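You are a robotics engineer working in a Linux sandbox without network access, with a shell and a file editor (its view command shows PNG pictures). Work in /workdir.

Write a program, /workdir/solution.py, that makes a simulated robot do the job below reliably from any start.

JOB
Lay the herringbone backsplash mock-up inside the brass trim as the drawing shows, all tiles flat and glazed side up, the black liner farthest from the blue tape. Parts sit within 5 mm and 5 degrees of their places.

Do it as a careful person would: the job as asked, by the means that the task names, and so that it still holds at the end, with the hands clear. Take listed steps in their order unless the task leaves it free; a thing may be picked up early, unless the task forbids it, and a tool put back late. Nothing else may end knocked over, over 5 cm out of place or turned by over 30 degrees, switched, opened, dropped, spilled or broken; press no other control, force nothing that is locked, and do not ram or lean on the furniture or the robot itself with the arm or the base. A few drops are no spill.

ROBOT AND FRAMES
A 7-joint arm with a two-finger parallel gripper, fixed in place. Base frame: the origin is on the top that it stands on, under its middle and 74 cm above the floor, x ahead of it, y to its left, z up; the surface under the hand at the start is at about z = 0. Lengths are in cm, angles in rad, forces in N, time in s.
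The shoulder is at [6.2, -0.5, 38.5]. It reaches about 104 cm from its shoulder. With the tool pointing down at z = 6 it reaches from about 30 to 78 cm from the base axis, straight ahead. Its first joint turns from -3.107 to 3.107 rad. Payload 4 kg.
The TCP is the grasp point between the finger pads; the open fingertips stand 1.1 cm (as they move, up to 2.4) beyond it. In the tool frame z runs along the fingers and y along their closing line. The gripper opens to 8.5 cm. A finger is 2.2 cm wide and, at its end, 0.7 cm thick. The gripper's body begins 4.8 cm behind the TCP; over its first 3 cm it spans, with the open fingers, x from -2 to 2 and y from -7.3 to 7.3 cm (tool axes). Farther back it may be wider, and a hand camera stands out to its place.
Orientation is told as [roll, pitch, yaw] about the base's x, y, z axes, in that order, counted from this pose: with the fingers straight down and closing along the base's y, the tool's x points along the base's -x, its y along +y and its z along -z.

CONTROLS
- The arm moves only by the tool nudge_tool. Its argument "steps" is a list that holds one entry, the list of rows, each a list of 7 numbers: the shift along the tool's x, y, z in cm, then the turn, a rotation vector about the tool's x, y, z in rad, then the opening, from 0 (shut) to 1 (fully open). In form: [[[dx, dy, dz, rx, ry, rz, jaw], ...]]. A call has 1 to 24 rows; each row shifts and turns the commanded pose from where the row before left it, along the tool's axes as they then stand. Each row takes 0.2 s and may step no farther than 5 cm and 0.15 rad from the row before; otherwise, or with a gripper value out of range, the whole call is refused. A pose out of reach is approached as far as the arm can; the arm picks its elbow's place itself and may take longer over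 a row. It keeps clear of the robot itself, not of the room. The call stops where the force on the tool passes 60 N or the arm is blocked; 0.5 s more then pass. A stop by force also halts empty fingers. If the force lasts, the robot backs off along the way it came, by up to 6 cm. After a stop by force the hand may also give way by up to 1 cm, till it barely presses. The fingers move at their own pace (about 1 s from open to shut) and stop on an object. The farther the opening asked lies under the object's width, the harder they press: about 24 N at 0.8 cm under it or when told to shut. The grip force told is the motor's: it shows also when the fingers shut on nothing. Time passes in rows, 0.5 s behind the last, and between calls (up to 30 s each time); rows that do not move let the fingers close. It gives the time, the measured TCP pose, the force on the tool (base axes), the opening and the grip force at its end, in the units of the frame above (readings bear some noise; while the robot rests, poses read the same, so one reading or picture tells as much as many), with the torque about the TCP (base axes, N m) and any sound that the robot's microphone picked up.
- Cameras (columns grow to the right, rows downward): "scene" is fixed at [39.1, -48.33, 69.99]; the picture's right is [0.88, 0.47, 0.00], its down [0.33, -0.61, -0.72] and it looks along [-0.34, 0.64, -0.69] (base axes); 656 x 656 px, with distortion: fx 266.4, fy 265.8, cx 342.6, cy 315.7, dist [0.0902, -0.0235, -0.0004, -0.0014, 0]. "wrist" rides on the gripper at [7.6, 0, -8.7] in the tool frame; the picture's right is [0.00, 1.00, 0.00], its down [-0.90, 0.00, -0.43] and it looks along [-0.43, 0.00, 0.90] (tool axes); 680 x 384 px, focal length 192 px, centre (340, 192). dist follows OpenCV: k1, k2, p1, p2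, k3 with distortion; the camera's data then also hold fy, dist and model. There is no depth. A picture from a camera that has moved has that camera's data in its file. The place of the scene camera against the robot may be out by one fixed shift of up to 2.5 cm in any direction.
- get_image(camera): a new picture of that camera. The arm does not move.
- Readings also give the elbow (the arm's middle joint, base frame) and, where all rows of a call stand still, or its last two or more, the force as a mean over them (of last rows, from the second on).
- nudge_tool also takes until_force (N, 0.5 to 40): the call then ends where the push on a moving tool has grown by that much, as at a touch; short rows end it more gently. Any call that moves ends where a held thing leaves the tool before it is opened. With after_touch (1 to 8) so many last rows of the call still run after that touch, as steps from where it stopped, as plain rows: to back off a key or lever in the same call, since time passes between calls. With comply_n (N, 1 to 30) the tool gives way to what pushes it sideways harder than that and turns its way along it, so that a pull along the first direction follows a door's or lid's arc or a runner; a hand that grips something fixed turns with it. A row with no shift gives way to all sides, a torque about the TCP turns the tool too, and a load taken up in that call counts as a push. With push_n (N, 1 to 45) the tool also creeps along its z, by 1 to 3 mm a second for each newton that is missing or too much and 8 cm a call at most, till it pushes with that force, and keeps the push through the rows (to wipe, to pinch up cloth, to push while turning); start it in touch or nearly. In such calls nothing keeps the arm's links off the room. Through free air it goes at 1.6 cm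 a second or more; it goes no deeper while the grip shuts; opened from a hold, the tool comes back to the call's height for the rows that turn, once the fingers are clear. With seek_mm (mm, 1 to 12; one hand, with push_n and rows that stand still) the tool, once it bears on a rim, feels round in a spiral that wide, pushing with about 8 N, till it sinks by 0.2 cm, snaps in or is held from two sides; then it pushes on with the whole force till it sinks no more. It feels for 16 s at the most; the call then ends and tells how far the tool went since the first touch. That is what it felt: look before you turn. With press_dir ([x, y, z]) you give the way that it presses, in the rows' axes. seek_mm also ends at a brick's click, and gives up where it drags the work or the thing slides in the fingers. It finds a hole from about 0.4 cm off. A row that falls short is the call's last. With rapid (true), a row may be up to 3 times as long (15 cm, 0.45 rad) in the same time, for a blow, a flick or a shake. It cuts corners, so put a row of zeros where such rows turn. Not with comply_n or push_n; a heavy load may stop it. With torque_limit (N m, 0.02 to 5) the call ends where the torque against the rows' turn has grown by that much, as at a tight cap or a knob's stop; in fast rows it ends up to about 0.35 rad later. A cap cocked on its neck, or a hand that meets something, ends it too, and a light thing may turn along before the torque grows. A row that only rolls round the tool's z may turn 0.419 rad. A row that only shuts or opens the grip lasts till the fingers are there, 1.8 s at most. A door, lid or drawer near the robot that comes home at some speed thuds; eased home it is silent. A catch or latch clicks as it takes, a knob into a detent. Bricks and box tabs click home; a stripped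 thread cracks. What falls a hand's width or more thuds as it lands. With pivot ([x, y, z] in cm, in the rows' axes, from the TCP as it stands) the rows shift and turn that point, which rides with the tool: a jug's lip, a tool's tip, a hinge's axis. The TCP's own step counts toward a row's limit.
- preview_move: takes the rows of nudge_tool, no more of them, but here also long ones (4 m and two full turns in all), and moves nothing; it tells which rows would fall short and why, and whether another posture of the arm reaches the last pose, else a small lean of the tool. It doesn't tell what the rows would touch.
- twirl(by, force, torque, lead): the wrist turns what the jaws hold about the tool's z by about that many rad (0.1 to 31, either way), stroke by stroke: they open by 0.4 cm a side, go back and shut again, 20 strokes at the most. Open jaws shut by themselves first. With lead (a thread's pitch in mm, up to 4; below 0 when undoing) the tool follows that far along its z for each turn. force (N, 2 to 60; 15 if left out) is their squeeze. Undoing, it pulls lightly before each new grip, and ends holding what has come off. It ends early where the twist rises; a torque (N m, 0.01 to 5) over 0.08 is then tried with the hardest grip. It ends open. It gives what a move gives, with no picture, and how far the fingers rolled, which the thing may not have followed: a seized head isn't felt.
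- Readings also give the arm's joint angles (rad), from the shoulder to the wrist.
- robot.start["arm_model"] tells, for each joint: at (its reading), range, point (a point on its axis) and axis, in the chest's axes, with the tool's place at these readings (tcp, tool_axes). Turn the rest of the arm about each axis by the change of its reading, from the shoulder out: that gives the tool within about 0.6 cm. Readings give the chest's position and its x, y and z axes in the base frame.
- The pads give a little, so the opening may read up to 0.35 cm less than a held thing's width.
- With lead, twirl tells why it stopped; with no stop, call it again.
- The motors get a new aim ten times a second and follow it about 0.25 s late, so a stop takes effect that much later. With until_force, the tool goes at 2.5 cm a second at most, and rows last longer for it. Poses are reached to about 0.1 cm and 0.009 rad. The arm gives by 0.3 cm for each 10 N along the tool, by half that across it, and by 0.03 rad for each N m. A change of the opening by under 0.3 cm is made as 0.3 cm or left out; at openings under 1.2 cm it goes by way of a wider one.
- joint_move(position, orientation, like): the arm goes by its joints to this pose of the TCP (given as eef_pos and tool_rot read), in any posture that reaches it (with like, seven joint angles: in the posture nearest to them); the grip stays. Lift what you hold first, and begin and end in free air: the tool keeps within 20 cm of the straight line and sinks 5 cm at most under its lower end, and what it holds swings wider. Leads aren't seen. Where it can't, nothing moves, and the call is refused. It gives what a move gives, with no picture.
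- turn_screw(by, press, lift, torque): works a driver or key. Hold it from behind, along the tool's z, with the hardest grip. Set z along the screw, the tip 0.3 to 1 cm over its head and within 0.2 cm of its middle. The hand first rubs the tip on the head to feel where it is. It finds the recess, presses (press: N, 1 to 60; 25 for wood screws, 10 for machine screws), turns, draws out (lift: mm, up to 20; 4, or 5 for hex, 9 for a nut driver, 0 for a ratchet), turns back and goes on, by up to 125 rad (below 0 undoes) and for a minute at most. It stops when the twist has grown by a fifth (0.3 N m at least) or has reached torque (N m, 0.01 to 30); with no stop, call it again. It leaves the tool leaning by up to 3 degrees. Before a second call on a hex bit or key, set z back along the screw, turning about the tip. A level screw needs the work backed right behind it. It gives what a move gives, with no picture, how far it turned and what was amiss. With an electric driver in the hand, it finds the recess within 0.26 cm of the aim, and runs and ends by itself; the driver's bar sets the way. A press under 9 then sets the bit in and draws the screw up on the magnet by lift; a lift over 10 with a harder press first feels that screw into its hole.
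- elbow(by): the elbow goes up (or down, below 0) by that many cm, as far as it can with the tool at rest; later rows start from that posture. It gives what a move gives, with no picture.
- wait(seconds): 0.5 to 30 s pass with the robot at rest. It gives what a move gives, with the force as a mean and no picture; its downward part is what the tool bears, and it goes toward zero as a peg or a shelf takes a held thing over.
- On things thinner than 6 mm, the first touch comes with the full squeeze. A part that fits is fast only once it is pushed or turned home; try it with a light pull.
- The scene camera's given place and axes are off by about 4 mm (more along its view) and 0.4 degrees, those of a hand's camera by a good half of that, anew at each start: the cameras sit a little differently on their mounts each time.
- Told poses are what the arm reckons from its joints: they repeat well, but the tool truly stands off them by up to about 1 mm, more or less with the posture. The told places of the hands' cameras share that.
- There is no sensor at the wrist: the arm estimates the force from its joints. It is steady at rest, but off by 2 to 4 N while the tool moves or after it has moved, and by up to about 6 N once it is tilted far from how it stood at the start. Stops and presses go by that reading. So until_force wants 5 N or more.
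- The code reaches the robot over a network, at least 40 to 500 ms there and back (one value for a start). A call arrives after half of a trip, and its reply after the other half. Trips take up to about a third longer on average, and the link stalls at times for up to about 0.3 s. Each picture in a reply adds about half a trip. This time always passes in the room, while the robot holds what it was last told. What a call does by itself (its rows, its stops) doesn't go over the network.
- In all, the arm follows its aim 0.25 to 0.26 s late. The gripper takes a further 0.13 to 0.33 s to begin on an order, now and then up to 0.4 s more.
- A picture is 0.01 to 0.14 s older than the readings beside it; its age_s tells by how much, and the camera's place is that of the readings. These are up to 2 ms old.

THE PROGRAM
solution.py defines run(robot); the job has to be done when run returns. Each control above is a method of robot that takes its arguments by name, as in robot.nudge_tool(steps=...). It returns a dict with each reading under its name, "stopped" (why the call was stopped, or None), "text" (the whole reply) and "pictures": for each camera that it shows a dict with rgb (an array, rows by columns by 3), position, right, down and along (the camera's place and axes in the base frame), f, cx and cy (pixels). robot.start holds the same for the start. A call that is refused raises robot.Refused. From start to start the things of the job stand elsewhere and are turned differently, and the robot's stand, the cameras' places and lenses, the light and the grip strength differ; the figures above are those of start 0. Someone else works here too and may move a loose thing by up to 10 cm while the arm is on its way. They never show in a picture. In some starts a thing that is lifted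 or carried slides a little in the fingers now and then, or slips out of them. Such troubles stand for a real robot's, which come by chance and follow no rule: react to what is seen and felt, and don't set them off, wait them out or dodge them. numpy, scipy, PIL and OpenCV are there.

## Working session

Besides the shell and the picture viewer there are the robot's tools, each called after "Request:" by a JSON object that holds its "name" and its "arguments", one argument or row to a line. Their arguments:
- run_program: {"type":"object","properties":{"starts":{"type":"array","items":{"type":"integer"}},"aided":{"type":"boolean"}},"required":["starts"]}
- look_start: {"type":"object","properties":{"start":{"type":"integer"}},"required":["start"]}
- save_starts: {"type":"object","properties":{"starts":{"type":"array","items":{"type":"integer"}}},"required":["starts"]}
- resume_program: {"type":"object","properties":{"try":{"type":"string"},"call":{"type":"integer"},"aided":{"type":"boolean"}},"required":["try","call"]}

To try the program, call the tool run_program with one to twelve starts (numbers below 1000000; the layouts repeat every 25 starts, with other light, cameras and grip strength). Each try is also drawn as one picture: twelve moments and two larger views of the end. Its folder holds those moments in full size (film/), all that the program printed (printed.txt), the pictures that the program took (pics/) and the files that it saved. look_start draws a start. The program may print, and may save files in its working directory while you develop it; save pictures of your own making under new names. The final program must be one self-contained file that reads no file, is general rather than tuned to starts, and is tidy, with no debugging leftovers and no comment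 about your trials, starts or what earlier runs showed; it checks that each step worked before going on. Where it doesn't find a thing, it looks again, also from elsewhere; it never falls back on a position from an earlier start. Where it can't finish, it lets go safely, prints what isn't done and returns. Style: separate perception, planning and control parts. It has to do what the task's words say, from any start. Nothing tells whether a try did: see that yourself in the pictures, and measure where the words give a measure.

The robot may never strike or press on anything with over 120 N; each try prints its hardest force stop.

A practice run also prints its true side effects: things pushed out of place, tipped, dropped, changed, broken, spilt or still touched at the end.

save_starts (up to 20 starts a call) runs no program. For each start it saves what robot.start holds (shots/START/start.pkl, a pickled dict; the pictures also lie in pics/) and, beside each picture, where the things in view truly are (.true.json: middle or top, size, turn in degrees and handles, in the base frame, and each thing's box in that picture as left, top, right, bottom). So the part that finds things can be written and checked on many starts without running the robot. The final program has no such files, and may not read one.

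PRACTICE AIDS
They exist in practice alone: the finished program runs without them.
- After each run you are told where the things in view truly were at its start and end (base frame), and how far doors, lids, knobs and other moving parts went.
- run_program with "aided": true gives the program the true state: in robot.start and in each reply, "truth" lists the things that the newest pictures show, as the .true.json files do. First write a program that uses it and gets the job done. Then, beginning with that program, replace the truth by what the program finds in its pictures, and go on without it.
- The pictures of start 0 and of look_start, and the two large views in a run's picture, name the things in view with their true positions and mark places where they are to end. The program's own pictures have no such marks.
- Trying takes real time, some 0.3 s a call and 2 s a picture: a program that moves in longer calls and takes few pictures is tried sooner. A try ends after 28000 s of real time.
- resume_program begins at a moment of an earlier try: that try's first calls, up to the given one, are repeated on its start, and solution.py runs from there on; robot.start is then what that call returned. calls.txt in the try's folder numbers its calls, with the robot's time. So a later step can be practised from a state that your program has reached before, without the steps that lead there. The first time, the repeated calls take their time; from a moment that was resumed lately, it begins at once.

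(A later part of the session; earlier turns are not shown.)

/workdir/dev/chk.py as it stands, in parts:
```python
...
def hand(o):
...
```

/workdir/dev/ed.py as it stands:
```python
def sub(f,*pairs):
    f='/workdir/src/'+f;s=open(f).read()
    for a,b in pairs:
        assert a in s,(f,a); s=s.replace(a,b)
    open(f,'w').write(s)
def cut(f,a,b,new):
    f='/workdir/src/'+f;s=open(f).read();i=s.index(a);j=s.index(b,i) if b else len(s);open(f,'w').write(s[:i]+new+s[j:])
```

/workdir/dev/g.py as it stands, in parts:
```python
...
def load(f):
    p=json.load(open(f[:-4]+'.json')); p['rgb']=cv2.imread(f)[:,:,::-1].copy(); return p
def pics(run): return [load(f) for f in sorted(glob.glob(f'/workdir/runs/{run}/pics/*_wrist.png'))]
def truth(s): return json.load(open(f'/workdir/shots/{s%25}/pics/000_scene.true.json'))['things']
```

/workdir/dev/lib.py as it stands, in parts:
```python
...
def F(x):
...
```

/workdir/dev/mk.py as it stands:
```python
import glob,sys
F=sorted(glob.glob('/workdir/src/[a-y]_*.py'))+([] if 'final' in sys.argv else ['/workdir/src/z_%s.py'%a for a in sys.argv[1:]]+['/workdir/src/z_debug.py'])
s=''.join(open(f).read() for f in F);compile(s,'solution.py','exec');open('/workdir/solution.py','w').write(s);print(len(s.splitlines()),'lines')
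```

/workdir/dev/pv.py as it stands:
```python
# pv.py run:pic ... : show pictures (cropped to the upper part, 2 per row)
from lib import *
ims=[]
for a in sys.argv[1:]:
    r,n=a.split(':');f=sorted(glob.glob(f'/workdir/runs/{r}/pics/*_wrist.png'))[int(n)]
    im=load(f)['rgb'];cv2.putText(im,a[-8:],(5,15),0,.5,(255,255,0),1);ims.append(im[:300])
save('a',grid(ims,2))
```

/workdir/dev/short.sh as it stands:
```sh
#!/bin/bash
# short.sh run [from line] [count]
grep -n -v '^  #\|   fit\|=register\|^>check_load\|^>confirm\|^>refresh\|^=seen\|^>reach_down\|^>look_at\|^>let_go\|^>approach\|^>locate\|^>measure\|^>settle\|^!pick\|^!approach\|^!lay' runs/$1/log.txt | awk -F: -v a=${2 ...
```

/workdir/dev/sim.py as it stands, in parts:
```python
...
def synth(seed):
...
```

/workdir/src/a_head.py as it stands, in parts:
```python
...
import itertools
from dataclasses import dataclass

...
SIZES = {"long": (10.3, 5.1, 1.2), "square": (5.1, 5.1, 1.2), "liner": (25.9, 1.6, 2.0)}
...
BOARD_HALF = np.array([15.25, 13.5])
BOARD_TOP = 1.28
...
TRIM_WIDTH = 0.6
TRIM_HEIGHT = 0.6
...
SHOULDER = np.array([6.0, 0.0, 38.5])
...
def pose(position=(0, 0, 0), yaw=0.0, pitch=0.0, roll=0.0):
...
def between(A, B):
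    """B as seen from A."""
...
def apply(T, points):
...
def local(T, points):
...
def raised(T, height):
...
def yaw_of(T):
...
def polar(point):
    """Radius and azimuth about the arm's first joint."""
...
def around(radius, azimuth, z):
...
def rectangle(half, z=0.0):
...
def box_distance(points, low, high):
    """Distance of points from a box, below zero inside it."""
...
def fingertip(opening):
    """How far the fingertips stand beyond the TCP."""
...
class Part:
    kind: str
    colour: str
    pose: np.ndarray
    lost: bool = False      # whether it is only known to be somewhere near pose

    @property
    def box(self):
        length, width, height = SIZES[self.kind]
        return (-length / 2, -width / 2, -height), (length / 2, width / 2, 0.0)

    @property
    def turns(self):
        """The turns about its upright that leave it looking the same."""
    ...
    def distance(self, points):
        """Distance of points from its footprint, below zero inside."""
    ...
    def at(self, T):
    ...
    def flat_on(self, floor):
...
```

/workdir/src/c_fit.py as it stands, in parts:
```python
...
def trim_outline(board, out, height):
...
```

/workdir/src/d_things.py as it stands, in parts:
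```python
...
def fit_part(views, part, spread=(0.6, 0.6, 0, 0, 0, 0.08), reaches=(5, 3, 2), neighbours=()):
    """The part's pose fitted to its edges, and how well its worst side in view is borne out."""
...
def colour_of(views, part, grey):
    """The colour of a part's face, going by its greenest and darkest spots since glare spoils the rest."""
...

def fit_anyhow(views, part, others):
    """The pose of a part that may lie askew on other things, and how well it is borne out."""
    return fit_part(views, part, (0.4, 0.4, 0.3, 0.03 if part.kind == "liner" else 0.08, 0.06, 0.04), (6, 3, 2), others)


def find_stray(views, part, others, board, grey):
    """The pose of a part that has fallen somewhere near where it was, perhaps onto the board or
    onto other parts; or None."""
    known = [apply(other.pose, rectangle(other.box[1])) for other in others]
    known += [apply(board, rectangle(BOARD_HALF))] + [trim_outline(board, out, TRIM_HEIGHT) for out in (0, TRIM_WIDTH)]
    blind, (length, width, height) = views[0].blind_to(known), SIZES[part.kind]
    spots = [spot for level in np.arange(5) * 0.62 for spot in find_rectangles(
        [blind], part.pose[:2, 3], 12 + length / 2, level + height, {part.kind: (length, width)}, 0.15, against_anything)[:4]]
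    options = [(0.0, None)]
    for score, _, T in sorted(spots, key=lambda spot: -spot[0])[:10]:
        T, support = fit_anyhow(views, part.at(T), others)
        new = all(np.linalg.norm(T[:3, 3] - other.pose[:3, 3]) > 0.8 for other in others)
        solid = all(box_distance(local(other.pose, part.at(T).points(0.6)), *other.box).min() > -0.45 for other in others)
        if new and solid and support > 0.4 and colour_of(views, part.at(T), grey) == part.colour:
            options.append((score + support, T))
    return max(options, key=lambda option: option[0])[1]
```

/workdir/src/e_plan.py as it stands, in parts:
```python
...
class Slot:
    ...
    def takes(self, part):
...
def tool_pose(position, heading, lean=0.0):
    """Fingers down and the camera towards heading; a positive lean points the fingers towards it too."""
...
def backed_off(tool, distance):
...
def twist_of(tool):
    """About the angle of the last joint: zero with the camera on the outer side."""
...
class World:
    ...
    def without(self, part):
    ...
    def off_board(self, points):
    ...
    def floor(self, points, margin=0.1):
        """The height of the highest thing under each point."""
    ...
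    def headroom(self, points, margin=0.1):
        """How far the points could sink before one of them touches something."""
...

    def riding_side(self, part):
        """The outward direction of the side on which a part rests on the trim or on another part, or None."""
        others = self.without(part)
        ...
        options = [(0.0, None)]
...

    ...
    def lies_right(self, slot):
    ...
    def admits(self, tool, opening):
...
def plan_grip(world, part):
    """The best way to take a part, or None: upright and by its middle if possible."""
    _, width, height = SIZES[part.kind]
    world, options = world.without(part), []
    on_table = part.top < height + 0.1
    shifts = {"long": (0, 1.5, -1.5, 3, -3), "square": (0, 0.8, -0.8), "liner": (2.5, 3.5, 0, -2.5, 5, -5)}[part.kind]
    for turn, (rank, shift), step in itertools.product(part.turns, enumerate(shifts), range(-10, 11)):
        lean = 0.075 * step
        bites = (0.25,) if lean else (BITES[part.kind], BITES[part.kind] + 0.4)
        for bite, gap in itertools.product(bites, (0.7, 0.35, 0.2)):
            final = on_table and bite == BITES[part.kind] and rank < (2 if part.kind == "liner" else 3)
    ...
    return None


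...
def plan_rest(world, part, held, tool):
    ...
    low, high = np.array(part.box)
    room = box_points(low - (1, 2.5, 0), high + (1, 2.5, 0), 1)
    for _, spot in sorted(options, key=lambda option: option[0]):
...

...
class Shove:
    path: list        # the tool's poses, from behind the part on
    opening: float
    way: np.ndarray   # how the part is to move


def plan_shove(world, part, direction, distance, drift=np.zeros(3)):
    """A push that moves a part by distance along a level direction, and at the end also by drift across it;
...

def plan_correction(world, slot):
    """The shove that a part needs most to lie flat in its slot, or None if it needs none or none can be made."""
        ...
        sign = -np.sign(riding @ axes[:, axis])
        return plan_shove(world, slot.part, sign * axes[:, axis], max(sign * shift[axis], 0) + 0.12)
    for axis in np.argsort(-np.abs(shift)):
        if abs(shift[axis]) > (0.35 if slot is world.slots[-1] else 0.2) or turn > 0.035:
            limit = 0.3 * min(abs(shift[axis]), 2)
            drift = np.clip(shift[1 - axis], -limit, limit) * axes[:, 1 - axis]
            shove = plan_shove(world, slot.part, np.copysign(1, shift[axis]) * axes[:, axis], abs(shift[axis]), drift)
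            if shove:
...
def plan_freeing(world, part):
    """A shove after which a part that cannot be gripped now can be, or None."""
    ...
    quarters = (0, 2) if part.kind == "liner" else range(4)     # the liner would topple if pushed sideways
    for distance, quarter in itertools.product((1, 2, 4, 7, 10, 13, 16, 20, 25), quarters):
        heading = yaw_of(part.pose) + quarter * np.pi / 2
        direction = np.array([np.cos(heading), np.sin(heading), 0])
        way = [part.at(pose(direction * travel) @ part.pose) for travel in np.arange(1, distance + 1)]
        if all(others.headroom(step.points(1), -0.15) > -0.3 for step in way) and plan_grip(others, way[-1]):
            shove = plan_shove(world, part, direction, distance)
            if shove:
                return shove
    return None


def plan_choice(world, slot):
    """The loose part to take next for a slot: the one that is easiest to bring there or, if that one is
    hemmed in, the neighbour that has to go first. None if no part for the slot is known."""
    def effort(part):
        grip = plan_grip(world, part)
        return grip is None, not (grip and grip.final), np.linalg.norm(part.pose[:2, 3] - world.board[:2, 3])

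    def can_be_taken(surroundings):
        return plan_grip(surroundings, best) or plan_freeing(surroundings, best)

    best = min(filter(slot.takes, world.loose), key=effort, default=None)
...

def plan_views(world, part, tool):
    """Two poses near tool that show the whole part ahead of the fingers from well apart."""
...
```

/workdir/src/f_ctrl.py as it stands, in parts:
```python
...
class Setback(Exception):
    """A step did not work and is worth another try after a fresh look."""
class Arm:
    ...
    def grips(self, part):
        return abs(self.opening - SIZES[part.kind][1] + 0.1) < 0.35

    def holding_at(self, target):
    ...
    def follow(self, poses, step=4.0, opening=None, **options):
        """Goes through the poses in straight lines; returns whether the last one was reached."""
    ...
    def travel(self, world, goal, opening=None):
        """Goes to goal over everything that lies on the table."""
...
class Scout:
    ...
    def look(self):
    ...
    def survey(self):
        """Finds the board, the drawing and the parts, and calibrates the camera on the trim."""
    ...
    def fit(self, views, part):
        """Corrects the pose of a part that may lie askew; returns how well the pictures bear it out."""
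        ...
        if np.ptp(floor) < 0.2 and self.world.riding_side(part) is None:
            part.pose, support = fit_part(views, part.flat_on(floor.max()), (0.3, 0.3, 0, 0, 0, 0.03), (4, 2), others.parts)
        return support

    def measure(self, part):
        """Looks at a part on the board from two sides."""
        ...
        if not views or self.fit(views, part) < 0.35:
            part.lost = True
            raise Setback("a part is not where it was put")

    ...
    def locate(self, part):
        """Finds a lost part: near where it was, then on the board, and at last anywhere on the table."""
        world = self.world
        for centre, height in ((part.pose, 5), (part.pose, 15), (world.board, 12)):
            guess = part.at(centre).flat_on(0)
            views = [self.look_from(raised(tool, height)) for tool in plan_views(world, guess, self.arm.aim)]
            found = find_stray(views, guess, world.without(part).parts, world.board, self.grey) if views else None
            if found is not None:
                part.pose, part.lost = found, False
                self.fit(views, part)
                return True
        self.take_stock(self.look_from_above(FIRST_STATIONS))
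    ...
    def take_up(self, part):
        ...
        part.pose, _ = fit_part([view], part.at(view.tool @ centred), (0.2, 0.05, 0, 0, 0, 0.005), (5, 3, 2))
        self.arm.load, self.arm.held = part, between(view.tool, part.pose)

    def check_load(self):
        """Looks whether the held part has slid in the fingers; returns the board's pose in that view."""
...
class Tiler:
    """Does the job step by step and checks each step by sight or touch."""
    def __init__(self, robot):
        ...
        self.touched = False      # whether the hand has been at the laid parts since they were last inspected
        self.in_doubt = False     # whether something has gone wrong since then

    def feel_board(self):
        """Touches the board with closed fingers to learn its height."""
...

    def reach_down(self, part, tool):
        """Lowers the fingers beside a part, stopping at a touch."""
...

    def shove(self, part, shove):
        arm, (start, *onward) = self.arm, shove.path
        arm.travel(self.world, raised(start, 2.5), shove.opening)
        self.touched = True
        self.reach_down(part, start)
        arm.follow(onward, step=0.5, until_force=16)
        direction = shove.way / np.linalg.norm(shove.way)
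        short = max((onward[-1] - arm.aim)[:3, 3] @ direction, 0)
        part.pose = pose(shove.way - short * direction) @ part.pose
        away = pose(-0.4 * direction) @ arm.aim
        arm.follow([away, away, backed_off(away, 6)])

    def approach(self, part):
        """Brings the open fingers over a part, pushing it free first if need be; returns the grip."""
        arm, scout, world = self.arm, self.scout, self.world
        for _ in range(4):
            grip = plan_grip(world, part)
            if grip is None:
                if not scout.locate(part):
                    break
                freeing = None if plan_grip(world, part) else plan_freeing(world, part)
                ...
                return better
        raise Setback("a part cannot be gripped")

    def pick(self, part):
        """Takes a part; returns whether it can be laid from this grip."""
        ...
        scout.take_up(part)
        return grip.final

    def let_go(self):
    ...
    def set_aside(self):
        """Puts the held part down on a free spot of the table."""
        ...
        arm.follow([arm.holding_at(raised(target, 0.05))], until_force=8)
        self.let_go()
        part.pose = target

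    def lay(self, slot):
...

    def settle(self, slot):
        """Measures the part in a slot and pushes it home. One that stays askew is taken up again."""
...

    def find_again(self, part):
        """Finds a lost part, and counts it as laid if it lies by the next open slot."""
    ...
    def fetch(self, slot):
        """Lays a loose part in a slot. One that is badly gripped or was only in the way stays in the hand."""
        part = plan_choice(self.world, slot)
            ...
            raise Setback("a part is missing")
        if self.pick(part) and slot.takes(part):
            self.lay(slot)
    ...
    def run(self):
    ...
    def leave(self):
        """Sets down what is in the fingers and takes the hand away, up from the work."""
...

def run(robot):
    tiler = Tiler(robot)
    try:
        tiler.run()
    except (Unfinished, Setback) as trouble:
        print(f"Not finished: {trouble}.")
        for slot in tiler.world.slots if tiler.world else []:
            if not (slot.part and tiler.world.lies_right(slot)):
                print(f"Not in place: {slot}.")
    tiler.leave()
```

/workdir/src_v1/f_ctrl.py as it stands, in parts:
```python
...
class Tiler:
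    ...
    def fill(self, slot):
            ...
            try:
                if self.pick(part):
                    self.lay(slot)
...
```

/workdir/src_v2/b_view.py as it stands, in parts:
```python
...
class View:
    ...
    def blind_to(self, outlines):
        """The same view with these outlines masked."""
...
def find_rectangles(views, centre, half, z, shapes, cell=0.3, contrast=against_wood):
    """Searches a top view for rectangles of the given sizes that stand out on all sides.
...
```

View /workdir/view/a.png

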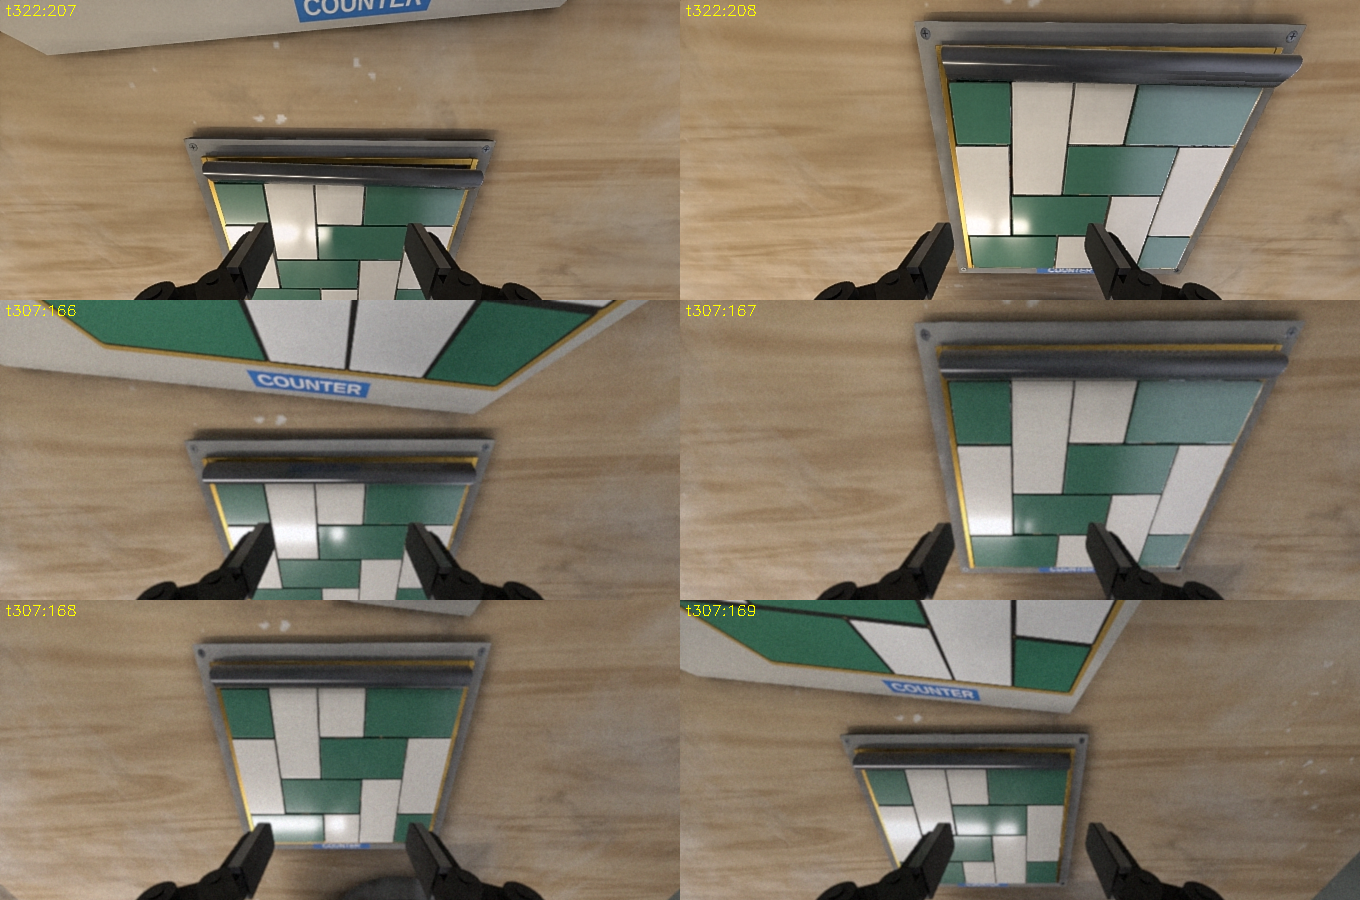

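```bash
cd /workdir && dev/short.sh 022_start315 2400 22; sed -n '2407,2520p' runs/022_start315/log.txt | grep -n 'pic\|o 1\.[5-9]\|o 2\.[0-3]\|^>' | cut -c1-110 | head -50
```

```text
2402:=held <-2.45 0.04 1.22|-0.0 -0.0 0.1>
2403:>lay slot black-liner<0.00 10.32 2.00|0.0 0.0 0.0>
2407:FAULT drop <-8.77 9.64 5.22|-0.0 0.0 35.9>
2411:!fetch Setback('a part slipped out of the fingers')
2412:>find_again black-liner<41.56 8.78 6.48|-0.0 0.0 -54.1>
2432:=located True black-liner<47.95 11.79 2.00|0.0 0.0 106.7>
2433:>inspect
2475:=inspected 0.02,-0.15 0.05,-0.08 0.01,-0.14 -0.00,-0.17 -0.05,-0.20 -0.05,-0.13 0.00,-0.09 -0.02,0.03 -0.07,-0.02 -0.08,0.04 -0.10,-0.13 -0.16,-0
2476:>fetch slot black-liner<0.00 10.32 2.00|0.0 0.0 0.0>
2477:>pick black-liner<47.95 11.79 2.00|0.0 0.0 106.7>
2484:=approach black-liner<47.91 11.94 2.00|0.0 0.0 106.5> grip<48.62 9.55 3.20|0.0 0.0 -73.5> o3.0 True
2497:!fetch Setback('the grip missed')
2498:>find_again black-liner<47.97 12.01 2.00|0.0 0.0 106.4>
2518:=located True black-liner<48.13 11.72 2.00|0.0 0.0 106.0>
2519:>inspect
2561:=inspected 0.02,-0.16 0.05,-0.09 0.01,-0.14 -0.01,-0.17 -0.06,-0.20 -0.06,-0.13 -0.00,-0.09 -0.03,0.03 -0.07,-0.02 -0.08,0.04 -0.10,-0.13 -0.17,-
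2562:>fetch slot black-liner<0.00 10.32 2.00|0.0 0.0 0.0>
2563:>pick black-liner<48.13 11.72 2.00|0.0 0.0 106.0>
2570:=approach black-liner<47.99 11.87 2.00|0.0 0.0 105.3> grip<48.65 9.46 3.20|0.0 0.0 -74.7> o3.0 True
2583:!fetch Setback('the grip missed')
2584:>find_again black-liner<48.15 12.01 2.00|0.0 0.0 106.5>
2604:=located True black-liner<48.49 11.79 2.00|0.0 0.0 106.8>
2:  #1120 nudge t1881 3 [43.03, 6.85, 7.71] F [-0.0, 1.0, 1.0] o 2.28 j 0.0 -0.1 0.3 -1.1  
6:>find_again black-liner<41.56 8.78 6.48|-0.0 0.0 -54.1>
7:>locate black-liner<41.56 8.78 6.48|-0.0 0.0 -54.1>
10:  #1124 pic 300
13:  #1127 pic 301
27:>inspect
28:>look_at_board (2.20, 0.75, -0.75, -2.20)
31:  #1130 pic 302
34:  #1133 pic 303
37:  #1136 pic 304
40:  #1139 pic 305
70:>fetch slot black-liner<0.00 10.32 2.00|0.0 0.0 0.0>
71:>pick black-liner<47.95 11.79 2.00|0.0 0.0 106.7>
72:>approach black-liner<47.95 11.79 2.00|0.0 0.0 106.7>
75:  #1142 pic 306
76:>refresh
80:  #1144 pic 307
81:>confirm black-liner<47.91 11.94 2.00|0.0 0.0 106.5> 
83:>reach_down black-liner<47.95 11.92 2.00|0.0 0.0 106.6> <48.67 9.53 3.20|0.0 0.0 -73.4>
85:  #1146 pic 308
86:>confirm black-liner<47.95 11.92 2.00|0.0 0.0 106.6> 
88:  #1147 nudge t1936 1 [48.66, 9.59, 3.28] F [-1.0, 3.0, 0.0] o 1.99 j 0.0 -0.0 0.3 -1.5  
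90:!pick Setback('the grip missed')
92:>find_again black-liner<47.97 12.01 2.00|0.0 0.0 106.4>
93:>locate black-liner<47.97 12.01 2.00|0.0 0.0 106.4>
96:  #1151 pic 309
99:  #1154 pic 310
113:>inspect
114:>look_at_board (2.20, 0.75, -0.75, -2.20)
```

```bash
cd /workdir/dev && python3 pv.py 022_start315:300 022_start315:301 022_start315:306 022_start315:308 022_start315:303 022_start315:304
```

```text
(no output)
```

View /workdir/view/a.png

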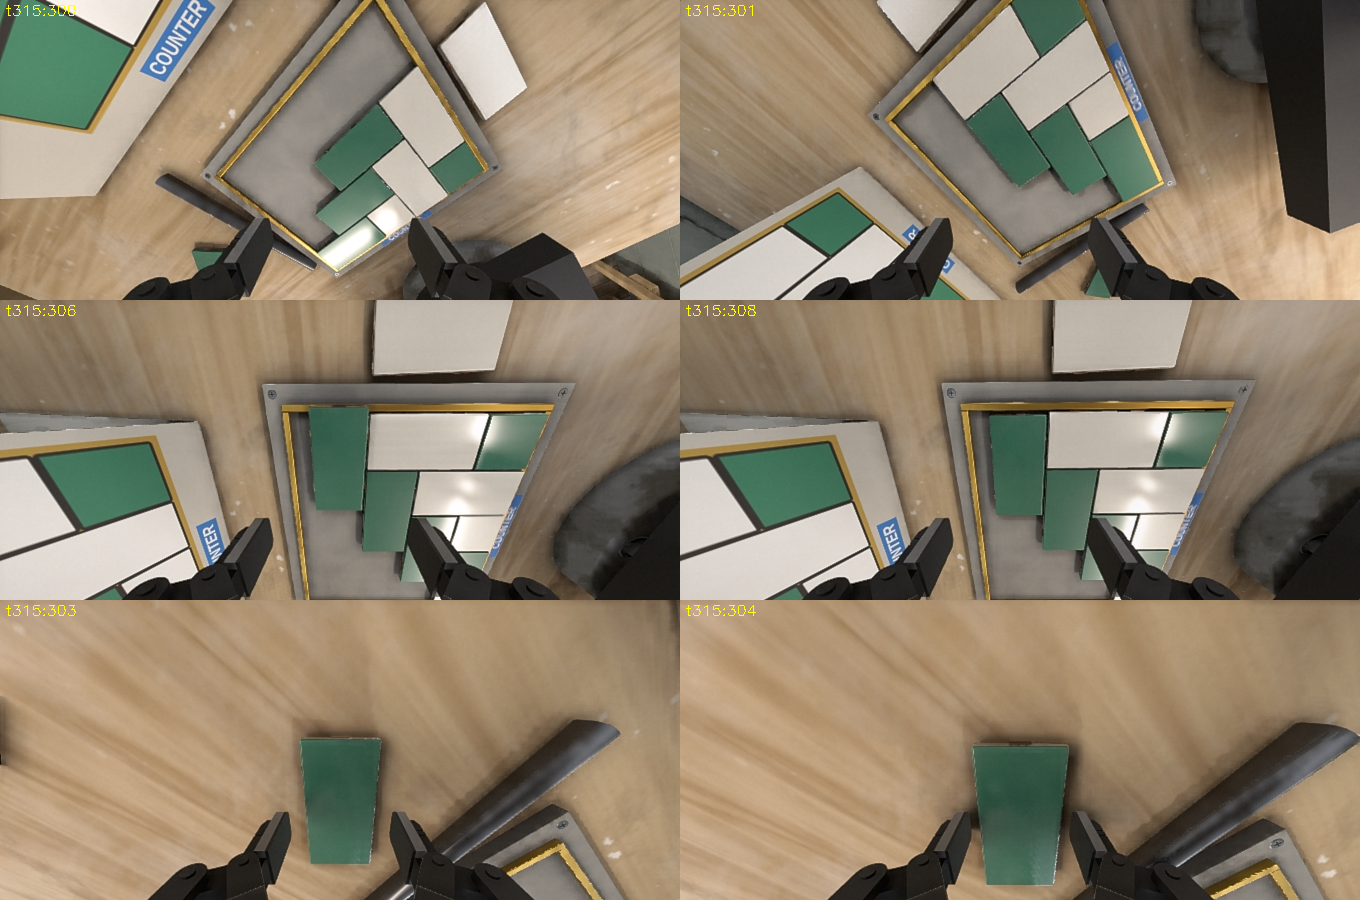

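```bash
cd /workdir/dev && ls ../runs/022_start315/pics | tail -3; sed -i "s#sorted(glob.glob(f'/workdir/runs/{run}/pics/\*_wrist.png'))#wfiles(run)#" g.py && cat >> g.py <<'EOF'
def wfiles(run): return sorted(glob.glob(f'/workdir/runs/{run}/pics/*_wrist.png'),key=lambda f:int(os.path.basename(f).split('_')[0]))
EOF
sed -i "s#sorted(glob.glob(f'/workdir/runs/{r}/pics/\*_wrist.png'))#wfiles(r)#" pv.py; python3 pv.py 022_start315:300 022_start315:301 022_start315:306 022_start315:308
```

```text
994_wrist.png
998_wrist.json
998_wrist.png
```

View /workdir/view/a.png

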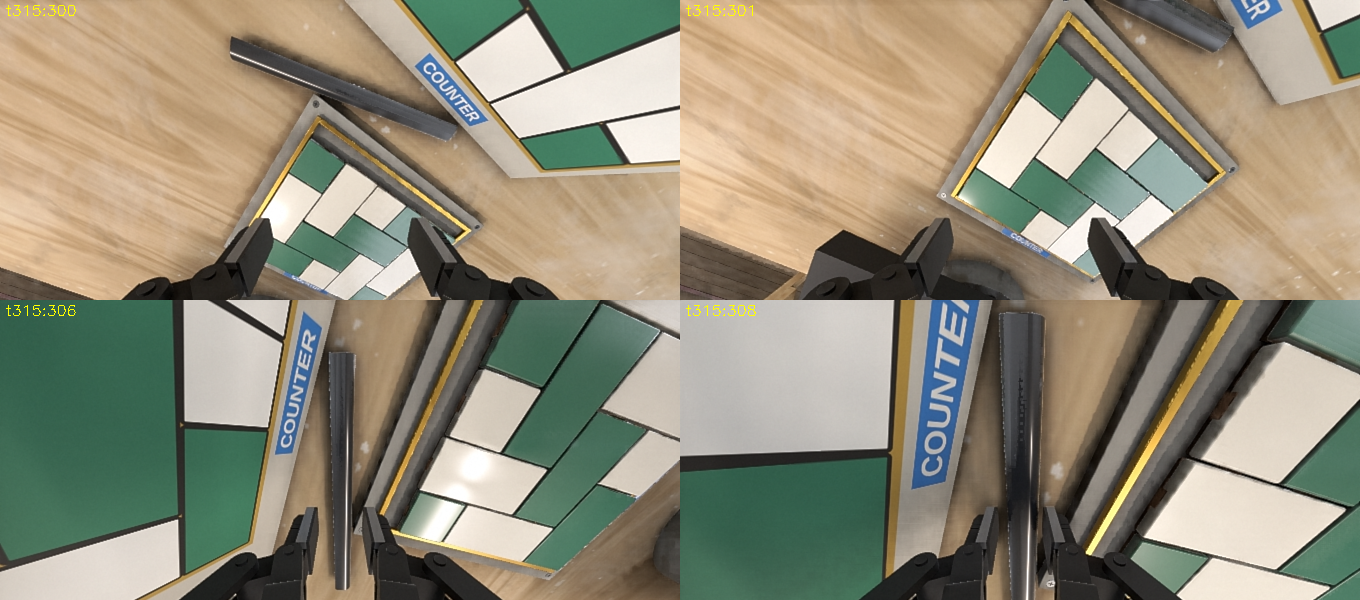

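```bash
cd /workdir && cp -r src src_v3 && cd dev && python3 - <<'EOF'
from ed import *
sub('a_head.py',
('from dataclasses import dataclass','from dataclasses import dataclass, field'),
('''    lost: bool = False      # whether it is only known to be somewhere near pose
''','''    lost: bool = False      # whether it is only known to be somewhere near pose
    found_at: list = field(default_factory=list)      # where searches have put it since it was last held
'''))
cut('d_things.py','def fit_anyhow(',None,'''def fit_anyhow(views, part, others):
    """The pose of a part that may lie askew on other things, and how well it is borne out.
    The liner's round top does not show how far it is rolled."""
    roll = 0 if part.kind == "liner" else 0.08
    return fit_part(views, part, (0.4, 0.4, 0.3, roll, 0.06, 0.04), (6, 3, 2), others)


def find_strays(views, part, others, board, grey):
    """Where a part may have fallen near where it was, perhaps onto the board or onto other parts.
    Yields poses, each with a score."""
    known = [apply(other.pose, rectangle(other.box[1])) for other in others]
    known += [apply(board, rectangle(BOARD_HALF))] + [trim_outline(board, out, TRIM_HEIGHT) for out in (0, TRIM_WIDTH)]
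    blind, (length, width, height) = views[0].blind_to(known), SIZES[part.kind]
    spots = [spot for level in np.arange(5) * 0.62 for spot in find_rectangles(
        [blind], part.pose[:2, 3], 12 + length / 2, level + height, {part.kind: (length, width)}, 0.15, against_anything)[:4]]
    for score, _, T in sorted(spots, key=lambda spot: -spot[0])[:10]:
        T, support = fit_anyhow(views, part.at(T), others)
        if support > 0.4 and colour_of(views, part.at(T), grey) == part.colour:
            yield T, score + support
''')
sub('e_plan.py',
('''    def riding_side(self, part):''','''    def could_lie(self, part):
        """Whether a part would rest on something there without cutting into the board or another part."""
        points = part.points(0.6)
        depth = self.board[2, 3] * (self.off_board(points) < -0.4) - points[:, 2]
        return depth.max() < 0.45 and self.headroom(points, 0.3) < 0.5 and all(
            np.linalg.norm(part.pose[:3, 3] - other.pose[:3, 3]) > 0.8
            and box_distance(local(other.pose, points), *other.box).min() > -0.45 for other in self.parts)

    def riding_side(self, part):'''),
('''low - (1, 2.5, 0), high + (1, 2.5, 0)''','''low - (1, 3.2, 0), high + (1, 3.2, 0)'''),
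('''    way: np.ndarray   # how the part is to move
''','''    way: np.ndarray   # how the part is to move
    on_top: bool = False      # whether the fingers take it along by pressing on its face
'''),
('''    path: list        # the tool's poses, from behind the part on''','''    path: list        # the tool's poses, from the part on'''),
('''def plan_correction(''','''def plan_drag(world, part, way):
    """A move of a tile under the closed fingertips, which needs no room beside it; or None."""
    for lean, eighth in itertools.product(sorted(np.linspace(-0.45, 0.45, 13), key=abs), (0, 1, -1, 2, -2)):
        heading = polar(part.pose[:3, 3])[1] + eighth * np.pi / 4
        touch = tool_pose(part.pose[:3, 3] - (np.cos(heading), np.sin(heading), 0) * np.array(1.1 * np.sign(-lean)), heading, lean)
        start = backed_off(raised(touch, 1.1 * abs(np.sin(lean))), fingertip(0))
        path = [start, pose(way) @ start]
        if all(world.admits(tool, 0) for tool in (*path, raised(start, 4), backed_off(path[1], 6))):
            return Shove(path, 0.0, way, on_top=True)
    return None


def plan_move(world, part, direction, distance, drift=np.zeros(3)):
    """A shove from the side or, for a tile that cannot be got at from there, a drag; or None."""
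    shove = plan_shove(world, part, direction, distance, drift)
    return shove if shove or part.kind == "liner" else plan_drag(world, part, direction * (distance + 0.1) + drift)


def plan_correction('''),
('return plan_shove(world, slot.part, sign * axes','return plan_move(world, slot.part, sign * axes'),
('shove = plan_shove(world, slot.part, np.copysign','shove = plan_move(world, slot.part, np.copysign'),
("(0.35 if slot is world.slots[-1] else 0.2)","0.2"),
('itertools.product((1, 2, 4, 7, 10, 13, 16, 20, 25), quarters)','itertools.product((2.5, 1.4, 4, 7, 10, 14, 19), quarters)'),
('for travel in np.arange(1, distance + 1)]','for travel in np.linspace(1, distance, int(distance) + 1)]'),
('''            shove = plan_shove(world, part, direction, distance)
            if shove:
                return shove
    return None
''','''            shove = plan_move(world, part, direction, distance)
            if shove:
                return shove
    return None


def plan_righting(world, liner, side):
    """The tool's way that rolls the liner from its side onto its foot, if that faces side (1 or -1):
    the edges of the open fingers bear on it just inside the foot and go round the foot's lower edge."""
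    _, width, height = SIZES["liner"]
    pivot = liner.pose @ pose((0, side * height / 2, -height))
    outward = side * pivot[:3, 1]
    edges = [apply(pivot @ pose(roll=-side * angle), (0, -side * 0.3, width - 0.12)) for angle in np.linspace(0, 1.1, 9)]
    edges = [edges[0] + (0, 0, 2), *edges, edges[-1] + outward, edges[-1] + outward + (0, 0, 4)]
    ways = [[raised(tool_pose(edge + 1.1 * outward, yaw_of(pivot) + turn), fingertip(5)) for edge in edges]
            for turn in (np.pi / 2, -np.pi / 2)]
    return max(ways, key=lambda way: sum(world.admits(tool, 5) for tool in way))
'''))
cut('e_plan.py','def plan_choice(','def plan_views(','''def plan_choice(world, slot):
    """The loose part that is easiest to bring to a slot, or None if none is known."""
    def effort(part):
        grip = plan_grip(world, part)
        return grip is None, not (grip and grip.final), np.linalg.norm(part.pose[:2, 3] - world.board[:2, 3])

    return min(filter(slot.takes, world.loose), key=effort, default=None)


''')
sub('f_ctrl.py',
('''        return abs(self.opening - SIZES[part.kind][1] + 0.1) < 0.35
''','''        _, width, height = SIZES[part.kind]
        return width - 0.45 < self.opening < max(width, height) + 0.25

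    @property
    def load_is_tipped(self):
        """Whether the fingers hold the liner by foot and crest, since it lay on its side."""
        return self.load.kind == "liner" and self.opening > np.mean(SIZES["liner"][1:])
'''),
('''            part.pose, support = fit_part(views, part.flat_on(floor.max()), (0.3, 0.3, 0, 0, 0, 0.03), (4, 2), others.parts)
        return support
''','''            flat, flat_support = fit_part(views, part.flat_on(floor.max()), (0.3, 0.3, 0, 0, 0, 0.03), (4, 2), others.parts)
            if flat_support > 0.7 * support:
                part.pose, support = flat, max(support, flat_support)
        return support
'''),
('''        """Finds a lost part: near where it was, then on the board, and at last anywhere on the table."""
        world = self.world
''','''        """Finds a lost part: near where it was, then on the board, and at last anywhere on the table.
        Places that earlier searches came up with in vain count for less."""
        world, others = self.world, self.world.without(part)
'''),
('''            found = find_stray(views, guess, world.without(part).parts, world.board, self.grey) if views else None
            if found is not None:
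                part.pose, part.lost = found, False
                self.fit(views, part)
''','''            strays = find_strays(views, guess, others.parts, world.board, self.grey) if views else []
            options = [(score - 0.2 * sum(np.linalg.norm(T[:2, 3] - spot) < 1.5 for spot in part.found_at), T)
                       for T, score in strays if others.could_lie(part.at(T))]
            if options:
                part.pose, part.lost = max(options, key=lambda option: option[0])[1], False
                self.fit(views, part)
                part.found_at.append(part.pose[:2, 3])
'''),
('''        self.arm.load, self.arm.held = part, between(view.tool, part.pose)
''','''        self.arm.load, self.arm.held = part, between(view.tool, part.pose)
        part.found_at.clear()
'''),
('''        self.in_doubt = False     # whether something has gone wrong since then
''','''        self.in_doubt = False     # whether something has gone wrong since then
        self.foot_sides = itertools.cycle((1, -1, -1, 1, 1))     # guesses at which way a tipped liner lies
'''),
('''        raise Setback("a part cannot be gripped")''','''        part.lost = True
        raise Setback("a part cannot be gripped")'''),
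('''        return grip.final
''','''        return grip.final and not arm.load_is_tipped
'''),
('''        self.let_go()
        part.pose = target
''','''        tipped = arm.load_is_tipped
        self.let_go()
        part.pose = target
        if tipped:
            self.stand_up(part)

    def stand_up(self, liner):
        """Tries to roll the liner onto its foot; the next grip tells whether that worked."""
        over, *way = plan_righting(self.world, liner, next(self.foot_sides))
        liner.lost = True
        self.arm.travel(self.world, over, 5)
        self.arm.follow(way, step=0.5)
'''),
('''        """Lays a loose part in a slot. One that is badly gripped or was only in the way stays in the hand."""''',
 '''        """Lays a loose part in a slot. One that cannot be laid from its grip stays in the hand."""'''),
('if self.pick(part) and slot.takes(part):','if self.pick(part):'))
cut('f_ctrl.py','    def feel_board(self):','    def reach_down(','''    def feel(self, spot, heading):
        """Touches a spot with closed fingers; returns its height, or None if there is nothing near it."""
        arm, touch = self.arm, raised(tool_pose(spot, heading), fingertip(0))
        arm.travel(self.world, raised(touch, 1.5), 0)
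        if arm.follow([raised(touch, 0.5)], step=0.2, until_force=6) and arm.follow(
                [raised(touch, -0.6)], step=0.08, until_force=6):
            return None
        return self.scout.look().tool[2, 3] - fingertip(0)

    def feel_board(self):
        board = self.world.board
        radius, azimuth = polar(board[:3, 3])
        felt = self.feel(around(max(radius, 27), azimuth, board[2, 3]), azimuth)
        board[2, 3] = np.clip(felt or BOARD_TOP, BOARD_TOP - 0.15, BOARD_TOP + 0.15)

    def feel_liner(self, liner):
        """Presses on the liner near both ends; returns whether it lies down on the board."""
        spots, heights = apply(liner.pose, [(-9, 0, 0), (9, 0, 0)]), []
        for spot in spots:
            heights.append(self.feel(spot, plan_touch(self.world, spot)))
            if heights[-1] is None:
                liner.lost = True
                raise Setback("the liner is not where it was seen")
        liner.pose = pose((*liner.pose[:2, 3], np.mean(heights)), yaw_of(liner.pose), (heights[0] - heights[1]) / 18)
        return np.abs(np.array(heights) - self.world.board[2, 3] - SIZES["liner"][2]).max() < 0.15

''')
cut('f_ctrl.py','    def shove(self, part, shove):','    def approach(','''    def shove(self, part, shove):
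        arm, (start, *onward) = self.arm, shove.path
        arm.travel(self.world, raised(start, 2.5), shove.opening)
        self.touched = True
        if shove.on_top:
            arm.follow([start], step=0.4, until_force=6)
            start = arm.aim
            arm.follow([start] * 4 + [pose(shove.way) @ start] * 2, step=0.25, push_n=10)
            part.pose, arm.aim = pose(shove.way) @ part.pose, arm.measured
            arm.follow([backed_off(arm.aim, 6)])
            return
        self.reach_down(part, start)
        arm.follow(onward, step=0.5, until_force=16)
        direction = shove.way / np.linalg.norm(shove.way)
        short = max((onward[-1] - arm.aim)[:3, 3] @ direction, 0)
        part.pose = pose(shove.way - short * direction) @ part.pose
        away = pose(-0.4 * direction) @ arm.aim
        arm.follow([away, away, backed_off(away, 6)])

''')
cut('f_ctrl.py','    def settle(self, slot):','    def find_again(','''    def push_home(self, slot):
        """Moves a tile until it lies right or no further move is possible."""
        for attempt in range(4):
            shove = None if attempt > 1 and self.world.lies_right(slot) else plan_correction(self.world, slot)
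            if shove is None:
                break
            self.shove(slot.part, shove)
            self.scout.measure(slot.part)

    def settle(self, slot):
        """Checks the part in a slot and brings it home. One that stays askew is taken up again."""
        world, part = self.world, slot.part
        self.scout.measure(part)
        if part.kind == "liner":
            right = self.feel_liner(part) and world.lies_right(slot)
        else:
            self.push_home(slot)
            right = world.lies_right(slot)
        if not right and (plan_grip(world, part) or plan_freeing(world, part)):
            slot.part = None
            raise Setback("a part does not go home")
        slot.settled = True

''')
cut('f_ctrl.py','def run(robot):',None,'''def run(robot):
    tiler = Tiler(robot)
    try:
        tiler.run()
    except (Unfinished, Setback) as trouble:
        print(f"Not finished: {trouble}.")
    for slot in tiler.world.slots if tiler.world else []:
        if not (slot.part and tiler.world.lies_right(slot)):
            print(f"Not in place: {slot}.")
    tiler.leave()
''')
sub('e_plan.py',('''def plan_choice(''','''def plan_touch(world, spot):
    """The heading with which the closed fingers can best come down on a spot."""
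    headings = polar(spot)[1] + np.array([0, 0.8, -0.8, 1.6, -1.6, 2.3, -2.3])
    return max(headings, key=lambda heading: world.admits(raised(tool_pose(spot, heading), fingertip(0) - 0.6), 0))


def plan_choice('''))
EOF
sed -i 's/plan_choice(W,sl) if .plan_choice. in globals() else .*/plan_choice(W,sl)/; s/o.append(.free %s %.0f.%(name,np.linalg.norm(f.way)))/o.append("%s %s %.0f"%("drag" if f.on_top else "free",name,np.linalg.norm(f.way)))/' sim.py
export OMP_NUM_THREADS=1; (timeout 560 python3 sim.py real > /tmp/s1.txt &  timeout 560 python3 sim.py 190 29 167 197 1 8 9 10 17 19 23 24 > /tmp/s0.txt; wait); cat /tmp/s1.txt /tmp/s0.txt | grep 'False\|drag\|free'
```

```text
3 True 8s ['free lo(-53,3) 7', 'aside lo(22,-11)', 'aside lo(42,-19)']
9 True 13s ['aside lo(29,-21)', 'drag lo(19,-5) 3']
15 True 18s ['drag lo(19,-1) 3', 'aside lo(-24,-20)']
190 False 10s ['STUCK lo(-54,2)']
29 True 13s ['aside lo(-56,2)', 'drag lo(18,0) 3']
167 True 12s ['aside sq(29,-8)', 'drag lo(18,-2) 3']
197 True 12s ['drag lo(19,-2) 3', 'aside sq(-50,6)']
1 True 11s ['aside lo(-54,-1)', 'drag lo(19,-6) 3', 'aside lo(22,-6)']
8 True 19s ['aside lo(19,-17)', 'drag lo(-18,-8) 1', 'aside lo(-20,-8)']
9 True 14s ['aside lo(21,-10)', 'drag lo(19,9) 3']
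10 True 22s ['drag lo(19,1) 2', 'free lo(56,12) 7', 'aside lo(-23,-17)']
17 True 14s ['aside lo(18,-13)', 'free li(-17,-2) 10', 'aside li(-18,-12)']
19 True 4s ['free lo(-57,-15) 2', 'aside sq(31,-16)']
23 True 5s ['aside lo(-44,7)', 'free lo(-51,-14) 2']
24 True 5s ['free lo(-50,-6) 2', 'aside sq(19,-10)', 'aside lo(29,-6)', 'aside lo(39,-14)']
```

```bash
cd /workdir/dev && cat > t30.py <<'EOF'
from sim import *
W=synth(190)
p=min(W.parts,key=lambda p:np.linalg.norm(local(W.board,p.pose[:3,3])[:2]-(-54,2)))
for q in W.parts:
    if np.linalg.norm(q.pose[:3,3]-p.pose[:3,3])<25: print(q.kind,F(between(p.pose,q.pose)))
print(local(p.pose,SHOULDER))
EOF
timeout 560 python3 t30.py
```

```text
long <-7.57 10.06 0.00|0.0 0.0 108.9>
long <19.24 9.90 0.00|0.0 0.0 -30.3>
long <-0.00 -0.00 0.00|0.0 0.0 -0.0>
square <4.18 10.66 0.00|0.0 0.0 31.2>
[-9.85250647 75.69537526 37.3       ]
```

```bash
cd /workdir/dev && python3 - <<'EOF'
from ed import *
cut('e_plan.py','def plan_choice(','def plan_views(','''def plan_choice(world, slot):
    """The loose part to take next for a slot: the one that is easiest to bring there or, if that one is
    hemmed in, the neighbour that has to go first. None if no part for the slot is known."""
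    def effort(part):
        grip = plan_grip(world, part)
        return grip is None, not (grip and grip.final), np.linalg.norm(part.pose[:2, 3] - world.board[:2, 3])

    best = min(filter(slot.takes, world.loose), key=effort, default=None)
    if best is None or can_be_taken(world, best):
        return best
    neighbours = sorted(set(world.loose) - {best}, key=lambda part: best.distance(part.points(1)).min())
    return next((part for part in neighbours[:3] if can_be_taken(world.without(part), best)), best)


''')
sub('e_plan.py',('''def plan_righting(''','''def can_be_taken(world, part):
    return bool(plan_grip(world, part) or plan_freeing(world, part))


def plan_righting('''),
('''        touch = tool_pose(part.pose[:3, 3] - (np.cos(heading), np.sin(heading), 0) * np.array(1.1 * np.sign(-lean)), heading, lean)
        start = backed_off(raised(touch, 1.1 * abs(np.sin(lean))), fingertip(0))
''','''        start = tool_pose(part.pose[:3, 3], heading, lean) @ pose((1.1 * np.sign(round(lean, 3)), 0, -fingertip(0)))
'''))
sub('f_ctrl.py',('if self.pick(part):','if self.pick(part) and slot.takes(part):'),
('One that cannot be laid from its grip stays in the hand.','One that is badly gripped or was only in the way stays in the hand.'),
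('if not right and (plan_grip(world, part) or plan_freeing(world, part)):','if not right and can_be_taken(world, part):'))
EOF
cd .. && cat > src/z_exp.py <<'EOF'


def _exp(self):
    self.world = world = self.scout.survey()
    self.feel_board()
    arm, scout = self.arm, self.scout
    liner = next(p for p in world.parts if p.kind == 'liner')
    for trial in range(3):
        self.pick(liner); print('opening', arm.opening); self.set_aside()
        tool = min((raised(tool_pose(liner.pose[:3, 3], yaw_of(liner.pose) + q), fingertip(0)) for q in (1.57, -1.57)), key=lambda t: abs(twist_of(t)))
        arm.travel(world, raised(tool, 1), 0)
        arm.follow([raised(tool, -0.1)], step=0.3)
        sg = (1, -1, 1)[trial]
        arm.follow([pose(liner.pose[:3, 1] * 1.0 * sg) @ raised(tool, -0.15), pose(liner.pose[:3, 1] * 2.2 * sg) @ raised(tool, -0.5)], step=0.3)
        arm.follow([raised(arm.aim, 5)])
        liner.pose = pose(liner.pose[:3, 1] * 1.8 * sg) @ liner.pose
        for k in range(5):
            scout.locate(liner)
            self.pick(liner); print(trial, k, 'opening', arm.opening)
            if not arm.load_is_tipped: self.set_aside(); break
            self.set_aside()
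Tiler.run = _exp
EOF
python3 dev/mk.py exp
```

```text
1769 lines
```

Request:
{"name": "run_program", "arguments": {
  "starts": [304]
}}

```text
start 304: the program ran to its end; ended at 222 s after 104 calls; force stops 0; side effects: none; picture: runs/025_start304/film.png
truly, at the start (base frame, cm): long tile middle [37.4, 4.1, 0.6], turned -46.0 degrees; long tile middle [28.5, 18.7, 0.6], turned -167.0 degrees; long tile middle [46.5, -5.1, 0.6], turned -51.0 degrees; long tile middle [61.6, -12.1, 0.6], turned -22.0 degrees; long tile middle [-23.3, -41.8, 0.6], turned 24.0 degrees; long tile middle [-2.7, -34.0, 0.6], turned -63.0 degrees; long tile middle [13.3, -47.2, 0.6], turned 100.0 degrees; long tile middle [2.0, -50.2, 0.6], turned 132.0 degrees; square tile middle [53.0, 5.4, 0.6], turned 40.0 degrees; square tile middle [46.4, 24.4, 0.6], turned 155.0 degrees; square tile middle [-10.1, -45.2, 0.6], turned 165.0 degrees; square tile middle [4.8, -65.3, 0.6], turned -176.0 degrees; pencil liner middle [36.4, -10.6, 1.0], turned -42.0 degrees; tile drawing middle [47.4, -38.4, 13.3], turned -139.0 degrees; filler spreader middle [80.3, -14.1, 0.8], turned -115.0 degrees
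truly, at the end (base frame, cm): long tile middle [37.4, 4.1, 0.6], turned -46.0 degrees; long tile middle [28.5, 18.7, 0.6], turned -167.0 degrees; long tile middle [46.5, -5.1, 0.6], turned -51.0 degrees; long tile middle [61.6, -12.1, 0.6], turned -22.0 degrees; long tile middle [-23.3, -41.8, 0.6], turned 24.0 degrees; long tile middle [-2.7, -34.0, 0.6], turned -63.0 degrees; long tile middle [13.3, -47.2, 0.6], turned 100.0 degrees; long tile middle [2.0, -50.2, 0.6], turned 132.0 degrees; square tile middle [53.0, 5.4, 0.6], turned 40.0 degrees; square tile middle [46.4, 24.4, 0.6], turned 155.0 degrees; square tile middle [-10.1, -45.2, 0.6], turned 165.0 degrees; square tile middle [4.8, -65.3, 0.6], turned -176.0 degrees; pencil liner middle [50.5, 18.3, 0.8], turned 22.0 degrees
opening 1.64
Not finished: a part has been moved.
Not in place: the green long part at -8, -9 cm from the board's middle.
Not in place: the white square part at +0, -9 cm from the board's middle.
Not in place: the white long part at -10, -1 cm from the board's middle.
Not in place: the green long part at -3, -3 cm from the board's middle.
Not in place: the white long part at +5, -6 cm from the board's middle.
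Not in place: the green square part at +10, -9 cm from the board's middle.
Not in place: the green square part at -10, +7 cm from the board's middle.
Not in place: the white long part at -5, +4 cm from the board's middle.
Not in place: the green long part at +3, +2 cm from the board's middle.
Not in place: the white long part at +10, -1 cm from the board's middle.
Not in place: the white square part at +0, +7 cm from the board's middle.
Not in place: the green long part at +8, +7 cm from the board's middle.
Not in place: the black liner part at +0, +10 cm from the board's middle.
```

```bash
cd /workdir && grep -v 'joint\|nudge' runs/025_start304/log.txt | tail -42 | cut -c1-140
```

```text
=part green-long<46.59 -5.23 1.20|0.0 0.0 128.5>
=part green-square<53.11 5.33 1.20|0.0 0.0 40.5>
=part green-long<37.54 4.04 1.20|0.0 0.0 134.1>
=part green-square<46.51 24.31 1.20|0.0 0.0 155.1>
=part green-long<61.66 -12.19 1.20|0.0 0.0 158.2>
=part green-long<28.67 18.66 1.20|0.0 0.0 12.9>
=part white-long<1.93 -50.34 1.20|0.0 0.0 132.0>
=part white-square<-10.32 -45.32 1.20|0.0 0.0 74.8>
=part white-long<-23.54 -41.80 1.20|0.0 0.0 24.0>
=part white-long<13.26 -47.40 1.20|0.0 0.0 99.7>
=part white-square<4.57 -65.49 1.20|0.0 0.0 4.0>
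=part white-long<-2.82 -34.20 1.20|0.0 0.0 116.6>
=part black-liner<50.83 17.46 2.00|0.0 0.0 22.0>
=located False black-liner<50.29 18.59 2.00|0.0 0.0 20.6>
>pick black-liner<50.29 18.59 2.00|0.0 0.0 20.6>
>approach black-liner<50.29 18.59 2.00|0.0 0.0 20.6>
>locate black-liner<50.29 18.59 2.00|0.0 0.0 20.6>
  #96 pic 28
  #99 pic 29
   fit <0.16 -0.31 0.14|-0.0 -0.5 0.7> 0.17
   fit <0.32 -0.42 -0.06|-0.0 -0.1 0.5> 0.20
   fit <-0.23 -0.61 -0.17|-0.0 -0.7 0.1> 0.48
   fit <0.10 -0.37 0.31|-0.0 -2.4 1.4> 0.51
   fit <-0.30 -0.39 -0.09|-0.0 1.4 -0.8> 0.55
   fit <-0.41 -0.69 -0.53|0.0 -0.6 -2.6> 0.57
   fit <-0.13 -0.58 -0.19|0.0 -0.8 -2.4> 0.54
   fit <0.11 0.05 0.59|0.0 6.0 0.7> 0.08
   fit <0.42 -0.21 0.58|0.0 1.0 0.2> 0.43
   fit <-0.26 -0.16 -0.13|-0.0 -0.8 0.2> 0.12
   fit <0.00 -0.07 -0.12|-0.0 0.6 -0.3> 0.55
   fit <-0.07 0.12 0.00|0.0 0.0 1.2> 0.55
=located True black-liner<63.09 29.97 2.00|0.0 0.0 135.0>
  #103 pic 30
>refresh
=seen 1
>confirm black-liner<63.09 29.97 2.00|0.0 0.0 135.0> 
   fit <0.14 -0.12 0.00|0.0 0.0 -0.0> 0.15
!confirm Setback('a part has been moved')
!approach Setback('a part has been moved')
!pick Setback('a part has been moved')
>leave
cpu 51.60
```

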